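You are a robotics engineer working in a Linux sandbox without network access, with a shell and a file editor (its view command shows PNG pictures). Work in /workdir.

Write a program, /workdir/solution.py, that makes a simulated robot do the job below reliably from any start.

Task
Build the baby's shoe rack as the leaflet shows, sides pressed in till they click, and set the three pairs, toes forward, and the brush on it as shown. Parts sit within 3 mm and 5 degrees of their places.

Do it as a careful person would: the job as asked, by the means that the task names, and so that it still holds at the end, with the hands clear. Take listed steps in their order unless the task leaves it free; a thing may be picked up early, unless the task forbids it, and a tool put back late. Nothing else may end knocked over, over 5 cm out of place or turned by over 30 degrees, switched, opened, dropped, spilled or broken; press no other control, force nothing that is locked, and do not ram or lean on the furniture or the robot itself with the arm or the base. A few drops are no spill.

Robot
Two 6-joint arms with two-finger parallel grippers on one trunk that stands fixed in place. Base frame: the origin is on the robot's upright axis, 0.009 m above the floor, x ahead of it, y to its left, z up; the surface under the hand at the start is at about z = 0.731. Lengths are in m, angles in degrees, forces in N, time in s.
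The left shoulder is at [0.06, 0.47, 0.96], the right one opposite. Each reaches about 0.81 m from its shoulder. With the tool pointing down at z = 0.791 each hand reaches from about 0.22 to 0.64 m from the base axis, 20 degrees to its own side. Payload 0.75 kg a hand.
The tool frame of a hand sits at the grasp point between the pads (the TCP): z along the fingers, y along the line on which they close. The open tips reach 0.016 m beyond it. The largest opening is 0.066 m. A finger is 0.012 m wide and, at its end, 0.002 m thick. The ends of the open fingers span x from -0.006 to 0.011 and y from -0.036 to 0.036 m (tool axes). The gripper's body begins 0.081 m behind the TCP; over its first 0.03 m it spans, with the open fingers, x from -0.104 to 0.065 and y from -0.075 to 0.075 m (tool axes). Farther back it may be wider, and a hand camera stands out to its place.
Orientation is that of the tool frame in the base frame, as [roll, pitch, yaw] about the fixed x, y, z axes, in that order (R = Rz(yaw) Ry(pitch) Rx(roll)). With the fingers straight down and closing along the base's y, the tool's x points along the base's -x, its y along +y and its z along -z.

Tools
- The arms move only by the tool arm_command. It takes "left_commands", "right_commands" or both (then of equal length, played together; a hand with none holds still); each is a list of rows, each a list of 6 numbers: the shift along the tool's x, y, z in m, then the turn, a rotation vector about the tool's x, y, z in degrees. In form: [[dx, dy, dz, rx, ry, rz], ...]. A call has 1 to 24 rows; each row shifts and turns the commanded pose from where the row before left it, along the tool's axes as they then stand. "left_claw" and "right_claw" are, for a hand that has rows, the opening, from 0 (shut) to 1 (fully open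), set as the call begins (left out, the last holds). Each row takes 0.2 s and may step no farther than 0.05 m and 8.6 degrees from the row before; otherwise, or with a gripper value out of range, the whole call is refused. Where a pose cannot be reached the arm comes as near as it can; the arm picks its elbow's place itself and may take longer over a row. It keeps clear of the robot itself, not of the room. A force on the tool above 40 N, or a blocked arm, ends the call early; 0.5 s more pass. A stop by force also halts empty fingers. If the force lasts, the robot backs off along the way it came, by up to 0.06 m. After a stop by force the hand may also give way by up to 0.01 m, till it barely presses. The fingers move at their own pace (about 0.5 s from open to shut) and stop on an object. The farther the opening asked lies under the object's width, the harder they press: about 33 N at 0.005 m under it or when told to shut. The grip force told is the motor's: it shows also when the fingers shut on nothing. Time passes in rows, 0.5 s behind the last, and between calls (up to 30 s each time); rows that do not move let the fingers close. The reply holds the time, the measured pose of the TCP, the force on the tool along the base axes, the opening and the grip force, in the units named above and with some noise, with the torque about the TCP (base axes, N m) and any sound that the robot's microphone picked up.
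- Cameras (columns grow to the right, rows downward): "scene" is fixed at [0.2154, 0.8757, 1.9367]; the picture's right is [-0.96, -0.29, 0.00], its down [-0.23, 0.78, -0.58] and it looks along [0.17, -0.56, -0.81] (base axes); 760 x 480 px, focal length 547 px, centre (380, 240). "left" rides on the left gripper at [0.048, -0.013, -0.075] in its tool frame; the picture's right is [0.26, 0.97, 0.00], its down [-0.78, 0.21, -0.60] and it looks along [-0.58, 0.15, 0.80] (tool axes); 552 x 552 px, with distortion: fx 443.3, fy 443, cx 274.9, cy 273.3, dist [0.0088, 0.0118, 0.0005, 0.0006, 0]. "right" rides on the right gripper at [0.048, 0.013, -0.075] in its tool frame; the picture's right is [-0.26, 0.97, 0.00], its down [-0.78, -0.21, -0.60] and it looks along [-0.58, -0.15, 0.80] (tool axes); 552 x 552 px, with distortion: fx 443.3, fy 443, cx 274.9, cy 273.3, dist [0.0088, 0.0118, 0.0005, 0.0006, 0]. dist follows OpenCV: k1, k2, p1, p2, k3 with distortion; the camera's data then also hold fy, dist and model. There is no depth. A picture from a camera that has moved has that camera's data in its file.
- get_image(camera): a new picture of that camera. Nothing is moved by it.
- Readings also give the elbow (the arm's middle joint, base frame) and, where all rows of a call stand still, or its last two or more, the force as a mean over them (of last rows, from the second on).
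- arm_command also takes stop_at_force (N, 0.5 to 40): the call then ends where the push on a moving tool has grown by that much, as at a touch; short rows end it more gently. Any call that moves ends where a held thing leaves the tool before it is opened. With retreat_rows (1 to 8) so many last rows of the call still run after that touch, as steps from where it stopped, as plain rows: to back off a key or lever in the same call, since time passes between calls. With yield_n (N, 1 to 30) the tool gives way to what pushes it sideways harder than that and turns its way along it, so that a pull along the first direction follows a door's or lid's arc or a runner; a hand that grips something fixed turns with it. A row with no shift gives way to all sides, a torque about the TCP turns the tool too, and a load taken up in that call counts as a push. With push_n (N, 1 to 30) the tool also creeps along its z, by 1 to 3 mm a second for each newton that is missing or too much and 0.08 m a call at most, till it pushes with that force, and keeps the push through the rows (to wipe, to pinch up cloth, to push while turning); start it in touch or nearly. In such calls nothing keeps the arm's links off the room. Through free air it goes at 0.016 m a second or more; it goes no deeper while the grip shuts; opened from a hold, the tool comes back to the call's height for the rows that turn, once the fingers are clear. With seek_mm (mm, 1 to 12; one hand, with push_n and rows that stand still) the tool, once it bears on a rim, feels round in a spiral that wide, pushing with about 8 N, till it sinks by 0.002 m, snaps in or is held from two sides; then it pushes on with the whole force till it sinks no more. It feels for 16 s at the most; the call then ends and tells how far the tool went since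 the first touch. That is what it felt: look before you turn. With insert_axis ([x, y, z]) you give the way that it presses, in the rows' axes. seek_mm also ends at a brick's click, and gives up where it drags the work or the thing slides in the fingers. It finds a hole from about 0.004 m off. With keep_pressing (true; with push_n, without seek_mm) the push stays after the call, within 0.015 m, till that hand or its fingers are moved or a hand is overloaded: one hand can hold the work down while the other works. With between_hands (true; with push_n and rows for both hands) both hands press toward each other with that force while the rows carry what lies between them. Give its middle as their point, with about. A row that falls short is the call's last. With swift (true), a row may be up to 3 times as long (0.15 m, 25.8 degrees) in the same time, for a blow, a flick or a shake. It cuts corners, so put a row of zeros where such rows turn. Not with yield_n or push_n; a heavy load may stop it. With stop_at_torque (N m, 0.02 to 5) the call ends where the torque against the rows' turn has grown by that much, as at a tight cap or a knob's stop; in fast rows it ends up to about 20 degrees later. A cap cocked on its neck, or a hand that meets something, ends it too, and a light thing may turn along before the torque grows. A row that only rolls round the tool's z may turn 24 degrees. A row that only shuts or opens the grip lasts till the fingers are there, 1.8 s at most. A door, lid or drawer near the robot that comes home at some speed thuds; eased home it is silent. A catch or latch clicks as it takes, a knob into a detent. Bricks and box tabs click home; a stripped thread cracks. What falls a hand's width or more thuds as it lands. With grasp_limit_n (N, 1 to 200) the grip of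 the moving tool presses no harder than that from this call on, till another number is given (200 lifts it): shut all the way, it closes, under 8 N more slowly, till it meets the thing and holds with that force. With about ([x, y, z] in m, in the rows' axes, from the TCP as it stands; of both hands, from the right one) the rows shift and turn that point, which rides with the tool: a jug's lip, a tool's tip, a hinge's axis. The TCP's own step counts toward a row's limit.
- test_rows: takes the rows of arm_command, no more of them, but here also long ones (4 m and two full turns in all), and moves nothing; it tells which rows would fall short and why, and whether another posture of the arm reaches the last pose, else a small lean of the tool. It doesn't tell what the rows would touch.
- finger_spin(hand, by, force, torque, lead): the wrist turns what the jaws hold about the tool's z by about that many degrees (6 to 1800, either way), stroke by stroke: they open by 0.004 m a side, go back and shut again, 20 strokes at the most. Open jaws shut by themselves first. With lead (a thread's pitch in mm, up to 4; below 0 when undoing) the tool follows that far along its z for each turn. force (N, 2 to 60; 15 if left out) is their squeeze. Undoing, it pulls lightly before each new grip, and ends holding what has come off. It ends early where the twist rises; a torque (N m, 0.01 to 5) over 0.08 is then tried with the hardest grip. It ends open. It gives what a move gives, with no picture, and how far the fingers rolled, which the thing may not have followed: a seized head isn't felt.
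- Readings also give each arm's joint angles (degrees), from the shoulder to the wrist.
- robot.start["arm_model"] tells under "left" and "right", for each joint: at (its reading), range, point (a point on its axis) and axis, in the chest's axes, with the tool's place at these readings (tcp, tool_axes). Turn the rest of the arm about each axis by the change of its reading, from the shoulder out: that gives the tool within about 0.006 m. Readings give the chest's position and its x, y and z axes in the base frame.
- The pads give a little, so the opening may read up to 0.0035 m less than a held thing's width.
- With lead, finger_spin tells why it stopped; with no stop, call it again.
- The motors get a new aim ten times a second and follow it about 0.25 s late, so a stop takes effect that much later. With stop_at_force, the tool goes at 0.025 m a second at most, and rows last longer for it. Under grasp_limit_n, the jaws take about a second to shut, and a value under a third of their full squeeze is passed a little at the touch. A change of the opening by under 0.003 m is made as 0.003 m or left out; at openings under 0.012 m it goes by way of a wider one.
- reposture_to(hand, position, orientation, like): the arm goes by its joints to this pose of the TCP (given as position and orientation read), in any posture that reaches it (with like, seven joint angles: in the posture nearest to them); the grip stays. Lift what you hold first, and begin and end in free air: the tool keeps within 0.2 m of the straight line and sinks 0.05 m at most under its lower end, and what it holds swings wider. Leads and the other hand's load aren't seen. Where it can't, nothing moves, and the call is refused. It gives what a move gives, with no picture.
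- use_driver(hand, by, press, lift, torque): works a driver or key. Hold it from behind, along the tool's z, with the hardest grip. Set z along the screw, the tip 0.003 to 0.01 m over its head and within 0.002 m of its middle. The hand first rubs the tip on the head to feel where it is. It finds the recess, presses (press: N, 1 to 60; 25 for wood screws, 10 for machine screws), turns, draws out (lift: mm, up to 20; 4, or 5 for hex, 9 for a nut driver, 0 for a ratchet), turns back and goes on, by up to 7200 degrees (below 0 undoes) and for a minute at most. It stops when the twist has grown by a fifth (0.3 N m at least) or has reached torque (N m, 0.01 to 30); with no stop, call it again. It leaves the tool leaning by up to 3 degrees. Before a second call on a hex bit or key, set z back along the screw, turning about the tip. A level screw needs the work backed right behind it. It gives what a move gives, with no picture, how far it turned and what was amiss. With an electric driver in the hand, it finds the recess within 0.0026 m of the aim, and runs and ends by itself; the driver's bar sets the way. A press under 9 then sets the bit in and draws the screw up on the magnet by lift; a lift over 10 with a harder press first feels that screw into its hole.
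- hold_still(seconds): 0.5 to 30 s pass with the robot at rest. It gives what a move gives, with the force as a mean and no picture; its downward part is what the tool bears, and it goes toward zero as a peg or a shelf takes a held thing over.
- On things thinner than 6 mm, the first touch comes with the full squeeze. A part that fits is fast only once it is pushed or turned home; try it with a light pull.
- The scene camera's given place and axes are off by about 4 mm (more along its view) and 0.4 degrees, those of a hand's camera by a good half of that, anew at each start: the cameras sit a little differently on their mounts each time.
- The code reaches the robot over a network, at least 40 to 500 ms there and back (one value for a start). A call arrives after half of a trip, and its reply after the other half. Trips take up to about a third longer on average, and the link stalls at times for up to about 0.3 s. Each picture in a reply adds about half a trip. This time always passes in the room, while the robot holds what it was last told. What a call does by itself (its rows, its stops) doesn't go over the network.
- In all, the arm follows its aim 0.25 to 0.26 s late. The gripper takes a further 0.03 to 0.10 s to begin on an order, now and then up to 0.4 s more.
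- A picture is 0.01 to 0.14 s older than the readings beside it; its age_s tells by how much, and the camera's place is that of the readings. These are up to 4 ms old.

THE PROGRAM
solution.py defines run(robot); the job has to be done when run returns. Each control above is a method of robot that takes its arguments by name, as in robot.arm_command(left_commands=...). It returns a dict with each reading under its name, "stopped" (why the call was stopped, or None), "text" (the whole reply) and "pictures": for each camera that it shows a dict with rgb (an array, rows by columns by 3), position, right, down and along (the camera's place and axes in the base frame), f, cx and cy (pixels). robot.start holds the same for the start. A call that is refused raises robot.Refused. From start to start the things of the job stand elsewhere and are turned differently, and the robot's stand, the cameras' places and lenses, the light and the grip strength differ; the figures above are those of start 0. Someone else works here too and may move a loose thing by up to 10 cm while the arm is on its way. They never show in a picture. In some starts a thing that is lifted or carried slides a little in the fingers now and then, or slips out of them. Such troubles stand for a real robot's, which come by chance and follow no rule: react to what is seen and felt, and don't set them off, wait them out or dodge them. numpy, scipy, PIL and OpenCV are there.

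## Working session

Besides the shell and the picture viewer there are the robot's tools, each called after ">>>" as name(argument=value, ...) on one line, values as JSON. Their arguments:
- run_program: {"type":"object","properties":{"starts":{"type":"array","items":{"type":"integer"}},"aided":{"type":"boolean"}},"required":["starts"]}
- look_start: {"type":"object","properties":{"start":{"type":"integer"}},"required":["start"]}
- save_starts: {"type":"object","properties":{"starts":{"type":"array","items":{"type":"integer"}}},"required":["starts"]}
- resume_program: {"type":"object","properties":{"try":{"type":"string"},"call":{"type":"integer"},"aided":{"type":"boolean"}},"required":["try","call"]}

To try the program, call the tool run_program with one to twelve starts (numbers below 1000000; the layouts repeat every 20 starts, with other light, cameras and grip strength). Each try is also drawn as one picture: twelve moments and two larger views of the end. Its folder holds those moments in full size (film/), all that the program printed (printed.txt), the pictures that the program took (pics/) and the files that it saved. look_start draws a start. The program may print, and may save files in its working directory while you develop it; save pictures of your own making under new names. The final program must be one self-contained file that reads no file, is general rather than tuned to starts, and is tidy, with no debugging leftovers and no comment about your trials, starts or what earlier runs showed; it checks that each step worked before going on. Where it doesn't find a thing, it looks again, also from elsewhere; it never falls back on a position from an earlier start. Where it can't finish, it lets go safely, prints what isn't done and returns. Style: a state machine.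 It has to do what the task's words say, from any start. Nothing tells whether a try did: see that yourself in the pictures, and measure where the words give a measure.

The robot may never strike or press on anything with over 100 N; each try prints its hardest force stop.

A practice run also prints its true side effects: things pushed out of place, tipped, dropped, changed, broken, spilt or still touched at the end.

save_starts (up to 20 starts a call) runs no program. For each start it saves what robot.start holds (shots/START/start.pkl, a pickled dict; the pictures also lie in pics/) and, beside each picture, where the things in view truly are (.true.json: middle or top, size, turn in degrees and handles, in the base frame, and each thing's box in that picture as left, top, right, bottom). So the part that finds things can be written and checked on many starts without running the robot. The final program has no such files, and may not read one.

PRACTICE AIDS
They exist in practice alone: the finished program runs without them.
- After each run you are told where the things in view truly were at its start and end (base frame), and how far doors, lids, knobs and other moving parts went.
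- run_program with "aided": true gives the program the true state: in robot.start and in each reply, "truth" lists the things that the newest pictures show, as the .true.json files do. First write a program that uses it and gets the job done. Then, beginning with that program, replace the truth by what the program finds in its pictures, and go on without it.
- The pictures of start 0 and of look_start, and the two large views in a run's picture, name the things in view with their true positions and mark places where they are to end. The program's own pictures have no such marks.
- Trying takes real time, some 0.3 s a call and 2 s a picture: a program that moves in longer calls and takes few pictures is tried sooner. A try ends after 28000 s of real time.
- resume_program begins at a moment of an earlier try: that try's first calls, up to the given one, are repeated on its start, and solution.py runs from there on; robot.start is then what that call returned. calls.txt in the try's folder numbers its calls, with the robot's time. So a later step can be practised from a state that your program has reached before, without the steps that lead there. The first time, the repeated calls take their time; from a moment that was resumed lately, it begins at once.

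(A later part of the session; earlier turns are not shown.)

```bash
cd /workdir; cat src/75_plan.py
```

```text
# ---------------------------------------------------------------- planning

APPROACH, STANDOFF = 60.0, 120.0
DETOUR = 3.5
MOST_SHIFTS = 9


class Slot:
    """A place on the plinth; `depth` is how far a part runs between others on its way down into it.

    A bar may also enter its notches a little rolled, which keeps the fingers off the tier behind it.
    """

    def __init__(self, shape, x, y, z, depth):
        self.shape, self.depth = shape, depth
        turns = (0, np.pi) if shape in REVERSIBLE else (0,)
        rolls = np.array([0, 4.5, -4.5, 9, -9] if shape in BARS else [0]) * DEG
        self.poses = [shift(x, y, z) @ turn(2, angle) for angle in turns]
        self.entries = [pose @ shift(z=10 + 7 * abs(roll)) @ turn(0, roll) @ shift(z=-10)
                        for roll in rolls for pose in self.poses]

    def nearest(self, pose):
        return max(self.poses, key=lambda goal: goal[:3, 0] @ pose[:3, 0])

    def error(self, pose):
        """How far a pose on the plinth is from this place, in millimetres; 5 degrees count as 3 mm."""
        offset, box = inverse(self.nearest(pose)) @ pose, corners(self.shape.bounds)
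        moved = apply(offset, box) - box
        return max(norm(moved.mean(0)), 0.6 * norm(to_twist(offset)[3:]) / DEG, 0.7 * np.abs(moved[:, 2]).max())


def bar_slots(shape, notches):
    return [Slot(shape, 0, NOTCH_Y[notch], TIER[notch // 4] - 16, 16) for notch in notches]


def pair_slots(paint, x, y, z):
    return [Slot(SHOES[paint, curve], x - 24.4 * curve, y, z, 15) for curve in (1, -1)]


STEPS = [[Slot(SIDE, x, 0, GROOVE_FLOOR, PLINTH_TOP - GROOVE_FLOOR) for x in (-GROOVE_X, GROOVE_X)],
         bar_slots(SLAT, (0, 1, 2, 4, 5, 6)),
         bar_slots(RAIL, (3, 7)),
         pair_slots(RED, -50, -76.5, TIER[0]) + pair_slots(YELLOW, 50, -76.5, TIER[0]),
         pair_slots(TEAL, -50, 53.5, TIER[1]),
         [Slot(BRUSH, 50, 52, TIER[1], 2)]]


def by_cost(options):
    return sorted(options, key=lambda option: option.cost)


def grasps_of(shape, face, width, top, depth, contacts, most_roll=90, crosswise=False):
    """Ways to hold a part that lies on a face; a contact is (place along the part, place across it, cost).

    The hand may lean along the part. It may also roll round it, which gives more reach: then one
    fingertip bears low on the near face and the other finger on the far upper edge. Once lifted, the
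    part mostly turns square to the fingers. Held far from its middle, it can only be dragged.
    """
    grasps, frame = [], inverse(resting(shape, face)) @ turn(2, 90 * DEG * long_axis(shape))
    for (along, across, cost), flip, lean, roll in itertools.product(
            contacts, (0, 180), range(-60, 61, 10), (0, 8, -8, 16, -16, 24, -24, 30, -30, 36, -36, 42, -42)):
        sin, cos = abs(np.sin(roll * DEG)), np.cos(roll * DEG)
        low = max(top - (depth + width * sin) / cos, 1.7 + 6 * sin + 5.1 * cos * abs(np.sin(lean * DEG)))
        overlap = (top - low) * cos - width * sin
        if abs(roll) <= most_roll and overlap > 2:
            gap = width / cos + overlap * max(0, sin / cos - 0.1)
            section = frame @ shift(along, across) @ turn(2, (flip + 90 * crosswise) * DEG)
            rolled = shift(0, -np.sign(roll) * width / 2, low) @ turn(0, roll * DEG) @ shift(y=np.sign(roll) * gap / 2)
            hand = turn(1, (180 + lean) * DEG) @ shift(*-FINGERTIP)
            square = Record(width=width, tool=section @ shift(z=top - overlap) @ hand, cost=cost + (lean / 30) ** 2,
                            face=face, up=frame[:3, 2], roll=0, firm=abs(roll) <= 16 and cost < 3)
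            grasp = Record(width=gap, tool=section @ rolled @ hand, cost=square.cost + (abs(roll) / 8) ** 1.5,
                           face=face, up=square.up, roll=roll, firm=square.firm, lifts=abs(along) < 80)
            square.outcomes, grasp.outcomes = [square], [square] if abs(roll) <= 8 else [square, grasp]
            grasps.append(grasp)
    return grasps


@functools.cache
def grasps_for(shape, face):
    """All the ways to hold a part that lies on a face, handiest first."""
    if shape is SIDE:
        across = 27.5 * (2 - face)
        kinds = [(40, 10, 9, [(-30, across, 0), (-62, across, 3)], 8)] if face else \
            [(10, 95, 23, [(34, 0, 0), (16, 0, 1), (55, 0, 1.5)], 0)]
    elif shape is SLAT:
        kinds = [(16, 16, 9, [(x, 0, abs(x) / 20) for x in (0, 30, -30, 65, -65, 92, -92, 118, -118)])]
    elif shape is RAIL:
        kinds = [(*((16, 32), (32, 16))[face % 2], 10,
                  [(x, 0, abs(x) / 15) for x in (0, 25, -25, 55, -55, 90, -90, 118, -118)])]
    elif shape is BRUSH:
        deep = ((22, 26, 8), (26, 22, 11), (22, 26, 21), (26, 22, 11))[face]
        shallow = ((22, 26, 5.5), (26, 22, 4.4), (20, 26, 5.5), (26, 22, 4.4))[face]
        kinds = [(*size, [(y, 0, cost + abs(y) / 16) for y in (0, 16, -16, 32, -32)])
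                 for size, cost in ((deep, 0), (shallow, 8))]
    elif face % 2:
        kinds = [(19, 37, 21, [(-25, 4.5 * (2 - face), 0)], 16)]
    elif face:
        kinds = [(30, 28, 13, [(along, 0, 0) for along in (27, 38)], 16)]
    else:
        kinds = [(28.5, 24, 13, [(12, 0, 0), (27, 0, 1), (38, 0, 3)], 16), (35, 16, 8, [(-21, 0, 6)], 8),
                 (4.5, 29, 11, [(25, across, 4) for across in (12.5, -12.5)])]
    return by_cost(grasp for kind in kinds for grasp in grasps_of(shape, face, *kind))


@functools.cache
def touches_for(shape, face, end):
    """All the ways to set a finger just off one end (0 or 1) of a part that lies on a face.

    The tip of its pad has to be foremost, for the rest of a finger is slippery. The other finger stays clear.
    """
    frame, touches = inverse(resting(shape, face)) @ turn(2, (end + long_axis(shape) / 2) * np.pi), []
    box, body = apply(inverse(frame), corners(shape.bounds)), Obstacles([(shape.solids, np.eye(4))])
    contact = frame @ shift(box[:, 0].min())
    for gap, lean, roll, spin in itertools.product((26, 52), (5, 15, 30), range(-54, 55, 9), range(0, 360, 15)):
        hand = turn(0, roll * DEG) @ turn(1, (180 - lean) * DEG) @ turn(2, spin * DEG)
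        finger = apply(hand, finger_points(FINGER_HULL[:8], gap)[int(hand[0, 1] > 0)])
        foremost = finger[:, 0].argmax()
        tool = contact @ shift(-4, 2 * np.sign(roll), 5) @ shift(*-finger[foremost, :2], -finger[:, 2].min()) @ hand
        if abs(hand[0, 1]) > 0.55 and foremost in (0, 2) \
                and body.distance(apply(tool, np.vstack(finger_points(FINGER_SKIN, gap)))).min() > 3.9:
            cost = abs(lean - 15) / 10 + abs(roll) / 25 + 2 - 2 * abs(hand[0, 1])
            touches.append(Record(width=gap, tool=tool, up=frame[:3, :3] @ unit(UP - hand[:3, 2]), cost=cost,
                                  contact=contact, length=np.ptp(box[:, 0])))
    return by_cost(touches)


# Round one of a side's teeth, with the fingertips on the floors of the notches: this can't slip in a push.
TOOTH_GRASPS = by_cost(grasps_of(SIDE, 0, 15, 95, 6, [(36, 0, 0)], 0, True))


def stance(arm, pose, grasp, obstacles, height=APPROACH):
    """What it costs an arm to take or leave a part in a pose, how far to open and the way off; None if it can't."""
    tool, solve = pose @ grasp.tool, arm.tool.solver()
    low, top = solve(tool), pose[:3, :3] @ grasp.up
    way = UP if top[2] > 0.98 else top
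    high = None if low is None else solve(shift(*height * way) @ tool)
    if high is None or np.abs(high - low).max() > 45 * DEG:
        return None
    fingers, body = clearance(arm, low, grasp.width + 4, obstacles)
    if fingers < 1.5 or body < 4:
        return None
    margin, play = max((min(play, 4, 1.3 * clearance(arm, low, grasp.width + 2 * play, obstacles)[0]), play)
                       for play in (2, 3, 4.5, 7))
    fingers, above = np.min([clearance(arm, q, grasp.width + 2 * play, obstacles) for q in ((low + high) / 2, high)], 0)
    if fingers < 2 or above < 4:
        return None
    body = min(body, *clearance(arm, high, OPEN, obstacles))
    strain = (max(0, 45 - high[2] / DEG, 60 - low[2] / DEG) / 22) ** 2 + max(0, 25 - min(low[4], high[4]) / DEG) / 15
    return Record(arm=arm, grasp=grasp, pose=pose, play=play, gap=grasp.width + 2 * play, way=way, height=height, q=low,
                  cost=grasp.cost / 2 + 0.6 * (4 - margin) + max(0, 20 - body) / 10 + strain + 8 * norm(way - top))


def stances(room, poses, grasps, obstacles, slack=2.5, limit=np.inf):
    """The stances that cost at most `slack` more than the cheapest, in the order of their cost."""
    found = []
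    for grasp, arm, pose in itertools.product(grasps, room.arms, poses):
        if grasp.cost / 2 > limit:
            break
        option = stance(arm, pose, grasp, obstacles)
        if option:
            found.append(option)
            limit = min(limit, option.cost + slack)
    return by_cost(option for option in found if option.cost <= limit)


def takes_of(room, part, to_lift=True):
    """The ways to take a part, or the way in which it is held."""
    arm = room.holder_of(part)
    if arm:
        hold = Record(width=arm.grasp.width, tool=inverse(part.local), cost=0, firm=arm.grasp.firm, up=arm.grasp.up)
        hold.outcomes = [hold]
        return [Record(arm=arm, cost=0, grasp=hold)]
    grasps = [copy.copy(grasp) for grasp in grasps_for(part.shape, part.face) if grasp.lifts or not to_lift]
    for grasp in grasps:
        grasp.cost += 3 * sum(norm(grasp.tool[:3, 2] - failed.tool[:3, 2]) < 0.1 for failed in part.failed_grasps)
    return stances(room, [part.pose], by_cost(grasps), room.obstacles([part]))


def best_pair(firsts, poses, obstacles, limit=np.inf):
    """The cheapest (cost, first, second) that joins a stance to one with the same hold in one of the poses."""
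    best = (limit, None, None)
    for first in firsts:
        square, *others = first.grasp.outcomes
        for pose in poses if first.cost + square.cost / 2 < best[0] else ():
            second = stance(first.arm, pose, square, obstacles)
            if second and first.cost + second.cost < best[0] \
                    and all(stance(first.arm, pose, grasp, obstacles) for grasp in others):
                best = (first.cost + second.cost, first, second)
    return best


def resting_spots(room, part, on_rack):
    """Yields free places where a part can wait: on the table, or also on the plinth or a tier."""
    filled = sum(other.slot is not None for other in room.pieces)
    plinth, uniform = room.plinth.pose, room.random.uniform
    others = Obstacles(room.solids([part]))
    rest = resting(part.shape, part.face)
    outline = apply(rest, skin(part.shape))
    outline[:, 2] = np.maximum(outline[:, 2], 14)
    for attempt in range(4000):
        flip = turn(2, np.pi * room.random.integers(2))
        if on_rack and attempt % 3 == 0 and filled < 2:
            pose = plinth @ shift(uniform(-50, 50), 0, PLINTH_TOP) @ turn(2, uniform(-90, 90) * DEG) @ flip
            room_needed = 12
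        elif on_rack and attempt % 3 == 0 and filled >= 10:
            y, z = ((-80, TIER[0]), (50, TIER[1]))[attempt % 2]
            pose, room_needed = plinth @ shift(uniform(-85, 85), y, z) @ turn(2, uniform(-35, 35) * DEG) @ flip, 3
        else:
            pose = shift(uniform(250, 680), uniform(-600, 640)) @ turn(2, uniform(0, np.pi)) @ flip
            room_needed = 12 if room.inland(apply(pose, outline)).min() > 25 else np.inf
        if others.distance(apply(pose, outline)).min() > room_needed:
            yield pose @ rest


def move_of(kind, part, cost, take, leave, slot=None):
    return Record(kind=kind, part=part, cost=cost, take=take, leave=leave, slot=slot)


def plan_move(room, part, slot):
    """The move that brings a part to a slot, or to a spot from which it can be brought there, if any."""
    obstacles, takes = room.obstacles([part]), takes_of(room, part)
    goals = [room.plinth.pose @ pose for pose in slot.entries]
    cost, take, leave = best_pair([take for take in takes if take.grasp.firm], goals, obstacles)
    move = take and move_of("carry", part, cost, take, leave, slot)
    if takes and cost > DETOUR + takes[0].cost:
        leaves = stances(room, goals, [grasp for grasp in grasps_for(part.shape, 0)
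                                       if grasp.firm and not grasp.roll], obstacles)
        for spot in itertools.islice(resting_spots(room, part, True), 150 if leaves else 0):
            usable = [take for take in takes[:40] if take.grasp.firm or spot[2, 3] < 20]
            there, take, leave = best_pair(usable, [spot], obstacles, cost - DETOUR - leaves[0].cost)
            if take:
                onward, final, _ = best_pair(leaves[:40], [spot], obstacles, cost - DETOUR - there)
                if final:
                    cost = there + onward + DETOUR
                    move = move_of("carry", part, cost, take, leave)
    return move


def hand_skin(tool, gap):
    """Centres and radii of spheres round a hand."""
    fingers = np.vstack(finger_points(FINGER_SKIN[::2], gap))
    return apply(tool, np.vstack([GRIPPER[:, :3], fingers])), np.r_[GRIPPER[:, 3], np.full(len(fingers), 2)]


def arms_apart(*meeting):
    """The least room between the arms in two stances, truly and by their readings."""
    return min(between(*(how.arm.spheres(how.q) for how in meeting)),
               between(*(hand_skin(shift(*SHOULDER[how.arm.hand]) @ links(how.q)[6], how.gap) for how in meeting)))


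def meetings(room, part, giver, hold, grasp):
    """Yields (cost, giver's stance, taker's stance) for places over the table where the hands can meet."""
    obstacles, outline, random = room.obstacles([part]), skin(part.shape), room.random
    facing = Rotation.align_vectors([[0.3, -giver.sign, -1], [0.3, giver.sign, -1]],
                                    [hold.tool[:3, 2], grasp.tool[:3, 2]])[0]
    turns = Rotation.from_rotvec(random.normal(0, [0.2, 0.3, 0.5], (40, 3))) * facing
    for pose in stack_poses(random.uniform([300, -260, 70], [540, 260, 260], (40, 3)), turns):
        give = stance(giver, pose, hold, obstacles, STANDOFF)
        get = give and stance(room.other(giver), pose, grasp, obstacles, STANDOFF)
        points = apply(pose, outline)
        if get and obstacles.distance(points).min() > 30 and room.inland(points).mean() > 110 \
                and arms_apart(give, get) > 16:
            yield give.cost + get.cost + pose[2, 3] / 150 + 2 * abs(give.way[2] - get.way[2]), give, get


def plan_hand_over(room, part):
    """The move that passes an overturned part to the other hand, which holds it a quarter turn nearer upright."""
    grasps = [grasp for face in ((1, 3) if part.face == 2 else (0,)) for grasp in grasps_for(part.shape, face)
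              if grasp.lifts and not grasp.roll and grasp.width > 5]
    pairs = sorted(itertools.product(takes_of(room, part)[:80], grasps),
                   key=lambda pair: pair[0].cost + pair[1].cost / 2)
    pairs = ((take, grasp) for take, grasp in pairs
             if between(*(hand_skin(each.tool, each.width + 24) for each in (take.grasp.outcomes[0], grasp))) > 24)
    move = None
    for count, (take, grasp) in enumerate(itertools.islice(pairs, 300)):
        for cost, give, get in meetings(room, part, take.arm, take.grasp.outcomes[0], grasp):
            if not move or take.cost + cost < move.cost:
                move = move_of("hand_over", part, take.cost + cost, take, give)
                move.get = get
        if move and count > 40:
            break
    return move


def future_obstacles(room, part):
    """The obstacles with the rack as it will stand when a part's turn has come."""
    last = max(i for i, step in enumerate(STEPS) if any(slot.shape is part.shape for slot in step))
    return room.obstacles([part], [(slot.shape.solids, room.plinth.pose @ slot.poses[0])
                                   for step in STEPS[:last + 1] for slot in step])


def effort(room, part, pose, obstacles, limit=np.inf):
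    """What it costs at least to take a part from a pose."""
    grasps = grasps_for(part.shape, part.face)
    return min((take.cost for take in stances(room, [pose], grasps, obstacles, 0, limit)), default=np.inf)


def gets_walled_in(room, part):
    later = effort(room, part, part.pose, future_obstacles(room, part))
    return later > 1.5 and later > effort(room, part, part.pose, room.obstacles([part])) + 1.2


def plan_parking(room, part):
    """The move that brings a part to a spot on the table where it will be easy to take, if any."""
    obstacles, later, takes = room.obstacles([part]), future_obstacles(room, part), takes_of(room, part)
    cost, move = np.inf, None
    for spot in itertools.islice(resting_spots(room, part, False), 200 if takes else 0):
        there, take, leave = best_pair(takes[:40], [spot], obstacles, cost)
        onward = 2 * effort(room, part, spot, later, min(3, (cost - there) / 2)) if take else np.inf
        if there + onward < cost:
            cost = there + onward
            move = move_of("carry", part, cost, take, leave)
    return move


def pushed(pose, touch, way):
    """Where a part comes to lie when a fingertip pushes one of its ends along a way: it swings like a trailer."""
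    contact = pose @ touch.contact
    slant = np.arctan2(way @ contact[:3, 1], way @ contact[:3, 0])
    later = 2 * np.arctan(np.tan(slant / 2) * np.exp(1.5 * norm(way) / touch.length))
    return shift(*way) @ contact @ turn(2, slant - later) @ inverse(touch.contact)


def pushes(room, part):
    """Yields ways to push a part by one end: the stances, the part's way and the pose that the hand ends for."""
    for end in (0, 1):
        touches = stances(room, [part.pose], touches_for(part.shape, part.face, end), room.obstacles([part]))[:60]
        for share, slant in itertools.product((0.2, 0.33, 0.46), (0, 9, -9, 17, -17)) if touches else ():
            touch = touches[0].grasp
            way = share * touch.length * (part.pose @ touch.contact @ turn(2, slant * DEG))[:3, 0] * [1, 1, 0]
            poses = [pushed(part.pose, touch, step * way) for step in np.linspace(0.15, 1, 7)]
            yield touches, poses, shift(*way) @ part.pose


def drags(room, part):
    """Yields ways to drag a part in the fingers, in the same form as pushes."""
    takes = takes_of(room, part, False)[:40]
    for length, angle in itertools.product((25, 40, 60, 90), np.arange(0, 360, 20) * DEG) if takes else ():
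        poses = [shift(step * np.cos(angle), step * np.sin(angle)) @ part.pose for step in np.linspace(5, length, 7)]
        yield takes, poses, poses[-1]


def plan_slide(room, part, kind):
    """The push or drag that brings a part over the table to where it is easier to take, if any."""
    obstacles, later = room.obstacles([part]), future_obstacles(room, part)
    others, outline, middle = Obstacles(room.solids([part])[1:]), skin(part.shape), [middle_of(part.shape)]
    near = min(6, others.distance(apply(part.pose, outline)).min() - 1)
    brink = min(25, room.inland(apply(part.pose, middle))[0] - 3)
    now, least, move = min(12, effort(room, part, part.pose, later)), np.inf, None
    for takes, poses, end in (pushes if kind == "push" else drags)(room, part):
        if min(others.distance(apply(pose, outline)).min() for pose in poses) > near \
                and room.inland(apply(poses[-1], middle))[0] >= brink:
            cost = norm((end - part.pose)[:3, 3]) / 60 + effort(room, part, poses[-1], later, now - 1)
            for take in takes:
                leave = cost + take.cost / 2 < least and stance(take.arm, end, take.grasp, obstacles)
                if leave and cost + (take.cost + leave.cost) / 2 < least and np.abs(take.q - leave.q).max() < 45 * DEG:
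                    least = cost + (take.cost + leave.cost) / 2
                    move = move_of(kind, part, least, take, leave)
    return move


def over_plinth(room, part):
    points = apply(part.relative(room.plinth)[0], skin(part.shape))
    return ((np.abs(points[:, :2]) < PLINTH.bounds[3:5] - 4).all(1) & (points[:, 2] > 20)).any()


def astray(room, part):
    """Whether a loose part is overturned, lies on something or is in the way of the rack."""
    return part.pose[2, 2] < 0.998 or part.pose[2, 3] > 9 or over_plinth(room, part)


def ways_to_free(room, part):
    """Yields what might be done for a part that can't be brought on from where it lies."""
    yield plan_parking(room, part)
    if not takes_of(room, part):
        outline = apply(part.pose, skin(part.shape))
        near = [other for other in room.pieces if other is not part and not other.slot and other.moves < MOST_SHIFTS
                and Obstacles([(other.shape.solids, other.pose)]).distance(outline).min() < 60]
        for other in near:
            if effort(room, part, part.pose, room.obstacles([part, other])) < np.inf:
                yield plan_parking(room, other)
        if part.shape is not SIDE:
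            yield plan_slide(room, part, "drag")
            yield plan_slide(room, part, "push")
        for other in near:
            yield plan_parking(room, other)


def moves_toward(room, slots):
    """Yields what might be done next toward filling the slots, most urgent first; None where it can't."""
    loose = [part for part in room.pieces if not part.slot]
    due = [part for part in loose if any(slot.shape is part.shape for slot in slots)]
    middle = np.mean([part.home for part in due], 0)
    slots = sorted(slots, key=lambda slot: -norm((room.plinth.pose @ slot.poses[0])[:3, 3] - middle))
    held = [arm.held for arm in room.arms if arm.held]
    for part in held or sorted((part for part in loose if astray(room, part)), key=lambda part: -part.pose[2, 3]):
        here = part.relative(room.plinth)[0]
        if held and part.setbacks > 1:
            yield plan_parking(room, part)
        if part.face:
            yield plan_hand_over(room, part)
        for slot in sorted(slots, key=lambda slot: min(slot.error(here), 15)):
            if slot.shape is part.shape and not part.face:
                yield plan_move(room, part, slot)
        if held or part.moves < MOST_SHIFTS:
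            yield from ways_to_free(room, part)
    if held:
        return
    for part in loose:
        if part.shape is not SIDE and part.moves < MOST_SHIFTS:
            if len(part.failed_grasps) == 3:
                yield plan_slide(room, part, "push")
            if gets_walled_in(room, part):
                yield plan_parking(room, part)
    for slot in slots:
        moves = [plan_move(room, part, slot) for part in due if part.shape is slot.shape and not part.face]
        yield min(filter(None, moves), key=lambda move: move.cost, default=None)
    for part in due:
        if part.moves < MOST_SHIFTS:
            yield from ways_to_free(room, part)
```

```bash
cd /workdir; cat src/65_search.py; cat src/60_room.py
```

```text
# ------------------------------------------------- searching for a lost part

@functools.cache
def patches(shape):
    """Points spread evenly over a shape's surface, with their normals and paints."""
    random, boxes = np.random.default_rng(0), shape.boxes
    size = boxes[:, 3:] - boxes[:, :3]
    area = np.tile(size.prod(1)[:, None] / size, 2).ravel()
    box, face = np.divmod(random.choice(len(area), 900, p=area / area.sum()), 6)
    normal = np.vstack([-np.eye(3), np.eye(3)])[face]
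    point = boxes[box, :3] + size[box] * np.clip(random.random((900, 3)) + normal, 0, 1)
    beside = (point + 0.1 * normal)[:, None]
    bare = np.flatnonzero(~((beside > boxes[:, :3]) & (beside < boxes[:, 3:])).all(2).any(1))[:240]
    return np.float32(point[bare]), np.float32(normal[bare]), shape.paints[box[bare]]


class Novelty:
    """For each pixel of a view and each paint: how much better that paint fits than what is known to be there."""

    STEP = 3

    def __init__(self, room, view):
        self.view = view
        chances = np.dstack([view.chance([paint])[::self.STEP, ::self.STEP] for paint in range(DARK + 1)])
        size = chances.shape[:2]
        rays = view.rays(self.STEP * np.indices(size)[::-1].reshape(2, -1).T)
        depth, expected = (values.reshape(size) for values in cast(rays, room.bodies(view)))
        down = rays.reshape(*size, 3) @ view.pose[:3, :3].T
        floor = view.pose[2, 3] / np.maximum(-down[..., 2], 0.01)
        plain = np.ones_like(view.clear)
        for shape, pose in room.bodies(view):
            if shape.name in ("shoe", "leaflet"):
                view.cover(plain, apply(pose, skin(shape)), 6)
        on_table = room.inland(view.pose[:3, 3] + floor[..., None] * down) > 6
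        explained = np.float32((plain[::self.STEP, ::self.STEP] == 0) | ~on_table & (expected == TABLE))
        for paint in set(expected.ravel()):
            near = cv2.dilate(np.uint8(expected == paint), np.ones((3, 3), np.uint8))
            explained = np.minimum(explained + near * chances[..., paint], 1)
        gain = np.log((chances + 0.1) / (explained[..., None] + 0.1)) * view.clear[::self.STEP, ::self.STEP, None]
        self.gain, self.depth = np.float32(gain), np.minimum(depth, floor)

    def at(self, points, paints):
        """The gain of points that are given in the world; hidden ones have none."""
        to_camera = np.float32(inverse(self.view.pose))
        points = apply(to_camera, points)
        cells = np.clip(self.view.pixels(points) / self.STEP + 0.5, 0, np.array(self.depth.shape[::-1]) - 1)
        column, row = np.moveaxis(cells.astype(int), -1, 0)
        return self.gain[row, column, paints] * (points[..., 2] < self.depth[row, column] + 2)


def rate_poses(novelties, shape, poses):
    """How much a shape in each of the poses would explain."""
    point, normal, paint = patches(shape)
    axes = np.float32(poses[:, :3, :3].transpose(0, 2, 1))
    points, normals = point @ axes + np.float32(poses[:, None, :3, 3]), normal @ axes
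    rating = np.minimum(points[..., 2].min(1) + 1, 0) * 0.02 * len(novelties)
    for novelty in novelties:
        sight = unit(novelty.view.pose[:3, 3] - poses[:, :3, 3])
        rating += (np.maximum(normals @ np.float32(sight)[:, :, None], 0)[..., 0] * novelty.at(points, paint)).mean(1)
    return rating


def stack_poses(positions, rotations):
    poses = np.tile(np.eye(4), (len(positions), 1, 1))
    poses[:, :3, :3], poses[:, :3, 3] = rotations.as_matrix(), positions
    return poses


def anneal(novelties, shape, poses, steps, count):
    """The best pose that a swarm finds from the given ones, and its rating; things tend to lie low."""
    random, middle = np.random.default_rng(0), shift(*middle_of(shape))
    half = (shape.bounds[3:] - shape.bounds[:3]) / 2
    reach = np.r_[1 + half / 60, 1.2 / np.sqrt(half @ half - half ** 2)]
    for step in (*steps, 0):
        rating = rate_poses(novelties, shape, poses)
        elite = poses[np.argsort(0.005 * (poses @ middle)[:, 2, 3] - rating)[:count // 10]]
        twists = step * reach * random.standard_normal((count, 6)) * (random.random((count, 6)) < 0.6)
        moves = middle @ stack_poses(twists[:, :3], Rotation.from_rotvec(twists[:, 3:])) @ inverse(middle)
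        poses = np.vstack([elite, elite[np.arange(count) % len(elite)] @ moves])
    return poses[0], rating.max()


def rough_pose(room, novelties, shape):
    """Where a shape explains the most of what is new in the views, or None if there is no such place."""
    random = room.random
    cells = MAP[room.table > 0]
    points = np.column_stack([cells[random.integers(len(cells), size=400000)], 170 * random.random(400000) ** 2])
    gain = sum(np.max([novelty.at(points, paint) for paint in set(shape.paints)], 0) for novelty in novelties)
    points = points[np.argsort(-gain)[:500]]
    a, b = points[random.integers(len(points), size=(2, 30000))]
    length = 2 * shape.bounds[3 + long_axis(shape)]
    pairs = np.argsort(np.abs(norm(b - a) / length - 0.55) > 0.4, kind="stable")[:2000]
    way = unit(b - a)[pairs]
    angles = np.column_stack([np.arctan2(way[:, 1], way[:, 0]), -np.arcsin(way[:, 2]) * random.integers(2, size=2000),
                              np.pi / 2 * random.integers(4, size=2000)])
    poses = stack_poses((a + b)[pairs] / 2, Rotation.from_euler("ZYX", angles))
    poses = poses @ turn(2, -90 * DEG * long_axis(shape)) @ shift(*-middle_of(shape))
    pose, rating = anneal(novelties, shape, poses, (9, 7, 5, 4, 3, 2, 1.5), 300)
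    note("rough", shape.name, pose[:3, 3], rating)
    return pose if rating > 0.05 else None


def tumbled(shape):
    """The covariance of a pose that was found by colours alone."""
    half = (shape.bounds[3:] - shape.bounds[:3]) / 2
    return np.diag(np.square(np.r_[1.5 + half / 40, 2.5 / np.sqrt(half @ half - half ** 2)]))


def fit_jointly(room, views, shape, pose):
    """The pose near a rough one at which a shape's edges fit those in all of the views at once."""
    for scale in (2, 1.2, 0.6):
        root = scale * np.sqrt(tumbled(shape))
        edges = {view: expected_edges(view, shape, inverse(view.pose) @ pose, room.bodies(view)) for view in views}
        edges = {view: seen for view, seen in edges.items() if len(seen.pixel)}
        if edges:
            motion = np.vstack([seen.motion for seen in edges.values()]) @ root
            width = np.clip(np.percentile(norm(motion), 90), 4, 40)
            offset, merit = np.hstack([found_edges(view, seen, int(3 * width)) for view, seen in edges.items()])
            pose = pose @ from_twist(root @ search_twist(motion, offset, merit, width, 400))
    return pose


def finds_near(room, views, shape, pose):
    """Fits a shape to the views from a rough pose, both freely and lying flat."""
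    for variant in variants_of(shape):
        find = room.appraise(views, variant, fit_jointly(room, views, variant, pose), tumbled(shape) / 9)
        find.sigma, find.quality = TILTED, find.quality - 0.04
        flat = laid_flat(variant, find.pose)
        yield from (find, room.appraise(views, variant, flat, covariance(0.6 * ROUGHLY, flat)))


def relocate(room, views, part):
    """Looks in the views for a part that may lie anywhere and anyhow."""
    shape, novelties = part.shape, [Novelty(room, view) for view in views]
    turns = [turned_over(shape, quarters, flip) for quarters in range(4) for flip in range(2 - (shape in REVERSIBLE))]

    def rated(find):
        find.quality += rate_poses(novelties, find.shape, find.pose[None])[0] / 4
        return find

    finds, pose = [rated(find) for find in room.standing_finds(views, shape, 3)], rough_pose(room, novelties, shape)
    if pose is not None:
        starts = [anneal(novelties, shape, pose[None] @ way, (4, 3, 2.5, 2, 1.5, 1, 0.7), 80)[0] for way in turns]
        for _ in range(3 if shape in BARS else 1):
            finds += [rated(find) for start in starts for find in finds_near(room, views, shape, start)]
            starts = max(finds, key=lambda find: find.quality).pose @ turns
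    note("finds", *[f"({f.quality:.2f} {f.share:.2f} {f.sigma is TILTED})" for f in sorted(finds, key=lambda f: -f.quality)[:3]])
    room.adopt(views, finds, [part])


# -------------------------------------------------------------------- room

LYING, TILTED, SLID = spread(1, 1, 0.01, 0.001, 0.001, 1), spread(*[1.5] * 6), spread(5, 1, 5, 3, 6, 2)
PUSHED, ROUGHLY = LYING * [12, 12, 1, 1, 1, 3], LYING * [5, 5, 1, 1, 1, 3]
# The robot's platform, arm bases and mast, and the bounds that the arms keep to, in the base frame.
FIXTURES = np.array([[-500, -640, 770, 171, 640, 832], [-80, 375, 832, 145, 565, 905],
                     [-80, -565, 832, 145, -375, 905], [-80, -40, 832, 40, 40, 2000],
                     [-900, -999, 0, 999, -665, 2000], [-900, 790, 0, 999, 999, 2000],
                     [890, -999, 0, 999, 999, 2000]], float)
TABLE_TOP = np.array([[-2000.0, -2000.0, -300.0, 2000.0, 2000.0, 0.0]])
MAP_CELL = 3.0
MAP = np.stack(np.meshgrid(np.arange(130, 880, MAP_CELL), np.arange(-690, 720, MAP_CELL)), -1)


def scatter(shape, cov):
    """The largest standard deviation of any of a shape's corners along any axis."""
    motion = np.vstack([adjoint(shift(*-corner))[:3] for corner in corners(shape.bounds)])
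    return np.sqrt(((motion @ cov) * motion).sum(1).max())


def skin(shape):
    """Points along the edges of a shape's solids."""
    return np.vstack([np.linspace(a, b, int(norm(a - b) / 14) + 2) for box in shape.solids
                      for a, b in itertools.combinations(corners(box), 2) if (a != b).sum() == 1])


class Obstacles:
    """Boxes in the world, given as (boxes, pose) pairs, and distances to them."""

    def __init__(self, bodies):
        frames = np.array([inverse(pose @ shift(*(box[:3] + box[3:]) / 2)) for boxes, pose in bodies for box in boxes])
        self.axes, self.origin = frames[:, :3, :3], frames[:, :3, 3:]
        self.half = np.array([(box[3:] - box[:3]) / 2 for boxes, _ in bodies for box in boxes])[:, :, None]

    def distance(self, points):
        excess = np.abs(self.axes @ points.T + self.origin) - self.half
        return (np.sqrt(np.square(np.maximum(excess, 0)).sum(1)) + np.minimum(excess.max(1), 0)).min(0)


class Part(Frame):
    """A thing on the table; `known` tells whether its pose can be trusted."""

    def __init__(self, belief, shape):
        super().__init__(belief, None, np.eye(4), np.zeros(6))
        self.shape, self.known, self.slot, self.home, self.failed_grasps = shape, False, None, None, []
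        self.face = self.misses = self.redos = self.setbacks = self.moves = 0

    def settle(self, parent, local, sigma):
        self.put(parent, local, sigma)
        self.known, self.misses, self.face = True, 0, face_of(self.shape, self.pose)
        if self.home is None:
            self.home = self.pose[:3, 3]

    def lose(self):
        self.attach(None)
        self.known, self.slot = False, None

    def flatten(self):
        pose = laid_flat(self.shape, self.pose)
        self.settle(self.parent, self.local @ inverse(self.pose) @ pose, spread(3, 3, 0.2, 0.2, 0.2, 3))

    def scatter(self, other=None):
        jacobian = self.relative(other)[1]
        return scatter(self.shape, jacobian @ self.belief.cov @ jacobian.T)


class Room:
    """The robot and all that is known about the things round it."""

    def __init__(self, robot):
        self.robot, self.belief = robot, Belief()
        self.base = Frame(self.belief, None, shift(z=-740), spread(0, 0, 10, 0, 0, 0))
        self.arms = [Arm(self, hand) for hand in HANDS]
        frame = Frame(self.belief, self.base, picture_pose(robot.start["pictures"]["scene"]),
                      spread(4, 4, 8, 0.4, 0.4, 0.4))
        self.scene = Record(name="scene", frame=frame, palette=Palette(), arm=None, shots=0)
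        shapes = [PLINTH, HOLDER, LEAFLET, SIDE, SIDE, *[SLAT] * 6, RAIL, RAIL, *SHOES.values(), BRUSH]
        self.parts = [Part(self.belief, shape) for shape in shapes]
        self.plinth, self.holder, self.leaflet = self.parts[:3]
        self.pieces = self.parts[3:]
        self.rack, self.clicked, self.table = PLINTH, False, None
        self.random = np.random.default_rng(0)

    def call(self, control, **arguments):
        try:
            reply = getattr(self.robot, control)(**arguments)
        except self.robot.Refused as refusal:
            raise Trouble(f"{control} was refused: {refusal}") from refusal
        self.clicked |= any(sound in str(reply.get("heard")) for sound in ("snap", "click"))
        for arm in self.arms:
            arm.read(reply)
        return reply

    def other(self, arm):
        return self.arms[arm is self.arms[0]]

    def holder_of(self, part):
        return next((arm for arm in self.arms if arm.held is part), None)

    def missing(self):
        return [part for part in self.parts if not part.known and part is not self.leaflet]

    def solids(self, without=()):
        return [(FIXTURES, self.base.pose)] + [(part.shape.solids, part.pose) for part in self.parts
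                                               if part.known and part not in without]

    def obstacles(self, without=(), more=()):
        """All that is in the arms' way; what is missing may lie anywhere on the table or on the rack."""
        unknown = shift(z=105 if not self.holder.known else 35 if self.missing() else 0)
        heaped = [(part.shape.solids, unknown @ part.pose) for part in self.built() if self.missing()]
        return Obstacles([(TABLE_TOP, unknown), *self.solids(without), *heaped, *more])

    def bodies(self, view, without=()):
        to_camera = inverse(view.pose)
        return [(part.shape, to_camera @ part.pose) for part in self.parts if part.known and part not in without]

    def built(self):
        return [self.plinth] + [part for part in self.pieces if part.slot and part.shape in GUIDED]

    def fill(self, slot, part):
        """Notes that a part is in its slot, and brings the shape of the whole rack up to date."""
        part.slot = slot
        part.attach(self.plinth)
        if part.shape in GUIDED:
            boxes = [(apply(member.relative(self.plinth)[0], (box[:3] + box[3:]) / 2), (box[3:] - box[:3]) / 2, paint)
                     for member in self.built() for box, paint in zip(member.shape.boxes, member.shape.paints)]
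            self.rack = BoxShape("rack", *[(*np.column_stack([middle - half, middle + half]).ravel(), paint, SHARP)
                                           for middle, half, paint in boxes])

    def hide_robot(self, view):
        """Blanks what the arms may cover in a view."""
        to_camera = inverse(view.pose)
        for arm in self.arms:
            own = arm is view.camera.arm
            for finger in finger_points(FINGER_HULL, arm.gap):
                view.cover(view.clear, apply(to_camera @ arm.tool.pose, finger), 4 if own else 2)
            if not own:
                centres, radii = arm.spheres(arm.tool.q)
                for centre, radius in zip(apply(to_camera, centres), radii):
                    if centre[2] > radius:
                        view.cover(view.clear, centre + radius * BALL, 1)
        view.cover(view.clear, apply(to_camera @ self.base.pose, PLATFORM_SKIN), 1)

    def shoot(self, camera):
        """Takes a picture; a hand's camera is checked against its fingers."""
        picture = self.robot.get_image(camera=camera.name)["pictures"][camera.name]
        arm = camera.arm
        if arm:
            arm.note_pose(picture_pose(picture) @ inverse(arm.mount))
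            self.belief.fade(arm.tool.slack, JOINT_SLACK, 0.5)
        view = View(picture, camera)
        camera.shots, camera.view = camera.shots + 1, view
        if arm and camera.shots <= 8 and arm.gap > 30:
            pose, jacobian = arm.fingers.relative(camera.frame)
            fit = fit_shape(view, FingerShape(arm.gap), pose, jacobian @ self.belief.cov @ jacobian.T, [])
            if fit and fit.share > 0.6:
                self.belief.fuse(jacobian, fit.information, fit.pull)
        view.pose = camera.frame.pose
        self.hide_robot(view)
        return view

    def match(self, view, part, widen=None):
        """Fits a part to a view and takes the result in if it is convincing.

        With `widen`, the part is allowed to have moved by that much.
        """
        arm, shape = self.holder_of(part), part.shape
        pose, jacobian = (arm.glimpse if arm and view.camera is arm.camera else part).relative(view.camera.frame)
        if not view.shows(apply(pose, corners(shape.bounds))):
            return None
        if arm and shape.name == "shoe":
            shape = ShoeShape(shape.paint, shape.curve, np.clip(arm.gap / arm.grasp.width, 0.8, 0.93))
        cov = jacobian @ self.belief.cov @ jacobian.T + (0 if widen is None else covariance(widen, part.local))
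        fit = fit_shape(view, shape, pose, cov, self.bodies(view, [part]))
        if fit:
            needed = np.interp(scatter(shape, cov), [1.5, 4, 12, 30], [6, 14, 26, 45])
            fit.absent = fit.share < 0.5 and fit.count > 18 or shape in REVERSIBLE and misses_ends(shape, fit)
            fit.good = fit.share > 0.62 and fit.count * fit.share > needed and fit.surprise < 5 and not fit.absent
            if fit.good:
                if widen is not None:
                    part.blur(widen)
                self.belief.fuse(jacobian, fit.information, fit.pull)
                view.pose = view.camera.frame.pose
                view.learn_colours(fit)
        return fit

    def track_rack(self, view):
        """Notices if the rack has been pushed, by fitting it as a whole."""
        pose, jacobian = self.plinth.relative(view.camera.frame)
        cov, others = jacobian @ self.belief.cov @ jacobian.T, self.bodies(view, self.built())
        still = fit_shape(view, self.rack, pose, cov, others)
        if still and still.count > 30 and still.share < 0.9:
            moved = fit_shape(view, self.rack, pose, cov + covariance(PUSHED, self.plinth.local), others)
            note("  rack", still.count, still.share, moved and moved.share, moved and fmt(moved.twist))
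            if moved and moved.share > max(0.72, still.share + 0.07):
                self.plinth.blur(PUSHED)
                self.belief.fuse(jacobian, moved.information / 9, moved.pull / 9)

    def observe(self, camera):
        """Takes a picture and brings all that it shows up to date."""
        view = self.shoot(camera)
        if self.plinth.known:
            self.track_rack(view)
        for part in sorted(self.parts, key=lambda p: (p is not self.plinth, p.known and p.scatter(camera.frame))):
            if part.known and part is not self.leaflet:
                loose = part.parent is None and part is not self.plinth
                fit = self.match(view, part, LYING * [0.3, 0.3, 1, 1, 1, 0.2] if loose else None)
                if fit and not fit.good and fit.count > 18 and not part.slot and part is not self.plinth:
                    fit = self.match(view, part, SLID if self.holder_of(part) else LYING * [5, 5, 1, 1, 1, 2])
                if fit:
                    part.misses = 0 if fit.good else part.misses + fit.absent
                view.fits[part] = fit
        return view

    def sight(self, view, plane):
        """How well a view shows points that no known thing covers; 1 is from 300 mm straight above."""
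        mask = view.clear.copy()
        for shape, pose in self.bodies(view):
            for box in shape.solids:
                if apply(view.pose @ pose, corners(box))[:, 2].max() > plane[0, 0, 2] - 8:
                    view.cover(mask, apply(pose, corners(box)), 0)
        points = apply(inverse(view.pose), plane)
        seen = sample(mask, view.pixels(points), cv2.INTER_NEAREST) * (points[..., 2] > 50)
        return seen * (300 * (view.pose[2, 3] - plane[..., 2]) / np.square(points).sum(2)) ** 2

    def paint_map(self, views, paints, height):
        """For each cell of a level plane: how much it looks like the paints, and whether it was seen."""
        total, weights = np.zeros(MAP.shape[:2], np.float32), np.zeros(MAP.shape[:2], np.float32)
        plane = np.dstack([MAP, np.full(MAP.shape[:2], height)])
        for view in views:
            points = apply(inverse(view.pose), plane)
            weight = self.sight(view, plane)
            total += weight * sample(view.chance(paints), view.pixels(points))
            weights += weight
        return total / np.maximum(weights, 1e-9), np.float32(weights > 0)

    def map_table(self, views):
        """Notes for each cell of the map how far it lies inside what was seen to be the table top."""
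        bare = np.uint8(self.paint_map(views, [TABLE], 0)[0] > 0.5)
        for part in self.parts:
            if part.known and part is not self.leaflet:
                cells = (apply(part.pose, corners(part.shape.bounds))[:, :2] - MAP[0, 0]) / MAP_CELL
                cv2.fillConvexPoly(bare, cv2.convexHull(np.int32(cells)), 1)
        bare = np.pad(cv2.medianBlur(bare, 5), 20)
        top = binary_fill_holes(cv2.morphologyEx(bare, cv2.MORPH_CLOSE, np.ones((17, 17), np.uint8)))
        labels = cv2.connectedComponents(np.uint8(top))[1]
        top = np.uint8(labels == np.bincount(labels[top]).argmax())
        self.table = MAP_CELL * cv2.distanceTransform(top, cv2.DIST_L2, 3)[20:-20, 20:-20]

    def table_area(self):
        """The cells of the map that are on the table top or close by."""
        return (cv2.dilate(self.table, np.ones((21, 21), np.uint8)) > 0) & (MAP[..., 0] > 180)

    def inland(self, points):
        return sample(self.table, (points[..., :2] - MAP[0, 0]) / MAP_CELL)

    def candidates(self, views, shape, count):
        """Pairs of opposite poses at which a shape that stands on the table fits the colours best."""
        half, shoe = (shape.bounds[3:5] - shape.bounds[:2]) / 2, shape.name == "shoe"
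        height = 25 if shape is FULL_HOLDER else shape.bounds[5] - (9 if shoe else 3)
        paint, seen = self.paint_map(views, list(set(shape.paints) - {DARK}), height)
        span = MAP_CELL * np.arange(-int(norm(half) / MAP_CELL) - 7, int(norm(half) / MAP_CELL) + 8)
        offsets = np.stack(np.meshgrid(span, span), -1)
        yaws = np.arange(0, 180, 4 if half.max() > 80 else 10) * DEG
        scores = []
        for yaw in yaws:
            excess = np.abs(offsets @ turn(2, yaw)[:2, :2]) - half
            inside = excess.max(2) < (-3 if shoe else 0)
            kernel = 2.0 * inside / inside.sum()
            for axis in (0, 1):
                rim = (excess[..., axis] > 5) & (excess[..., axis] < 16) & (excess[..., 1 - axis] < 0)
                kernel -= 0.7 * rim / rim.sum()
            scores.append(cv2.filter2D(paint - 0.25 * seen, -1, np.float32(kernel), borderType=cv2.BORDER_CONSTANT))
        best, which = np.max(scores, 0), np.argmax(scores, 0)
        poses = []
        while len(poses) < count and best.max() > 0.55:
            cell = np.unravel_index(best.argmax(), best.shape)
            spot = shift(*MAP[cell]) @ turn(2, yaws[which[cell]])
            best[(np.abs((MAP - MAP[cell]) @ spot[:2, :2]) < half * 0.7 + 6).all(2)] = 0
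            poses.append([spot @ turn(2, flip) @ shift(*-middle_of(shape)[:2]) for flip in (0, np.pi)])
        return poses

    def appraise(self, views, shape, pose, cov):
        """Fits a supposed part to the views that show it best, and rates the outcome."""
        middle, rating = apply(pose, middle_of(shape)), np.zeros(3)
        views = [view for view in views if view.shows(apply(inverse(view.pose) @ pose, corners(shape.bounds)))]

        def worth(view):
            pixels = view.pixels(apply(inverse(view.pose) @ pose, skin(shape)))
            return sample(view.clear, pixels, cv2.INTER_NEAREST).mean() ** 2 / norm(view.pose[:3, 3] - middle)

        for view in sorted(views, key=worth, reverse=True)[:3]:
            fit = fit_shape(view, shape, inverse(view.pose) @ pose, cov, self.bodies(view))
            if fit:
                rating += fit.count * np.array([1, fit.share, fit.quality])
                if fit.share < 0.4 and fit.count > 25:
                    break
                pose = pose @ from_twist(fit.twist)
                cov = np.linalg.solve(np.eye(6) + cov @ fit.information, cov) + covariance(0.4 * LYING, pose)
        count, doubt = max(rating[0], 1e-6), 1 + scatter(shape, cov)
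        return Record(shape=shape, pose=pose, share=rating[1] / count, quality=rating[2] / count,
                      good=rating[1] > max(0.66 * count, 25), sigma=LYING * [doubt, doubt, 1, 1, 1, 1.5])

    def standing_finds(self, views, shape, count, sigma=ROUGHLY):
        """Fits a shape at the likeliest places where it may stand on the table."""
        return [max((self.appraise(views, variant, pose, covariance(sigma, pose)) for variant in variants_of(shape)
                     for pose in pair[:1 + (shape not in REVERSIBLE)]), key=lambda find: find.quality)
                for pair in self.candidates(views, shape, count)]

    def adopt(self, views, finds, parts):
        """Gives parts of one kind the best of the finds that don't lie in something else."""
        parts = list(parts)
        for find in sorted(finds, key=lambda find: -find.quality):
            core = apply(find.pose, (skin(find.shape) + middle_of(find.shape)) / 2)
            others = Obstacles(self.solids()[:1] + [(part.shape.boxes, part.pose) for part in self.parts if part.known])
            if parts and find.good and others.distance(core).min() > 0:
                part = parts.pop()
                part.shape = shape = find.shape
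                pose = find.pose if find.sigma is TILTED else laid_flat(shape, find.pose)
                part.settle(None, self.by_notches(views, shape, pose) if shape in BARS else pose, find.sigma)

    def by_notches(self, views, shape, pose):
        """The pose of a bar, turned round its length as its notches show."""
        votes = sum(notch_votes(view, shape, inverse(view.pose) @ pose, self.bodies(view)) for view in views)
        note("notches", votes)
        quarters = max(range(0, 4, 1 if shape is SLAT else 2), key=lambda count: votes[count] + (count == 0))
        return pose @ turned_over(shape, quarters)

    def discover(self, views, parts, sigma=ROUGHLY):
        """Looks in the views for parts of one kind that stand on the table."""
        self.adopt(views, self.standing_finds(views, parts[0].shape, 2 * len(parts) + 2, sigma), parts)

    def discover_leaflet(self, view):
        """Finds the leaflet's stand, which faces the robot from the back of the table."""
        stand = turn(2, -90 * DEG) @ turn(0, -30 * DEG)
        finds = [self.appraise([view], LEAFLET, shift(x, y) @ stand, covariance(spread(30, 30, 3, 0.5, 0.5, 5), stand))
                 for x in range(620, 820, 60) for y in range(-200, 300, 70)]
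        find = max(finds, key=lambda find: find.quality * find.good)
        if find.good:
            self.leaflet.settle(None, find.pose, LYING)


PLATFORM_SKIN = skin(Record(solids=FIXTURES[:1]))
BALL = unit(np.array([point for point in itertools.product((-1, 0, 1), repeat=3) if any(point)], float)) * 1.05
```

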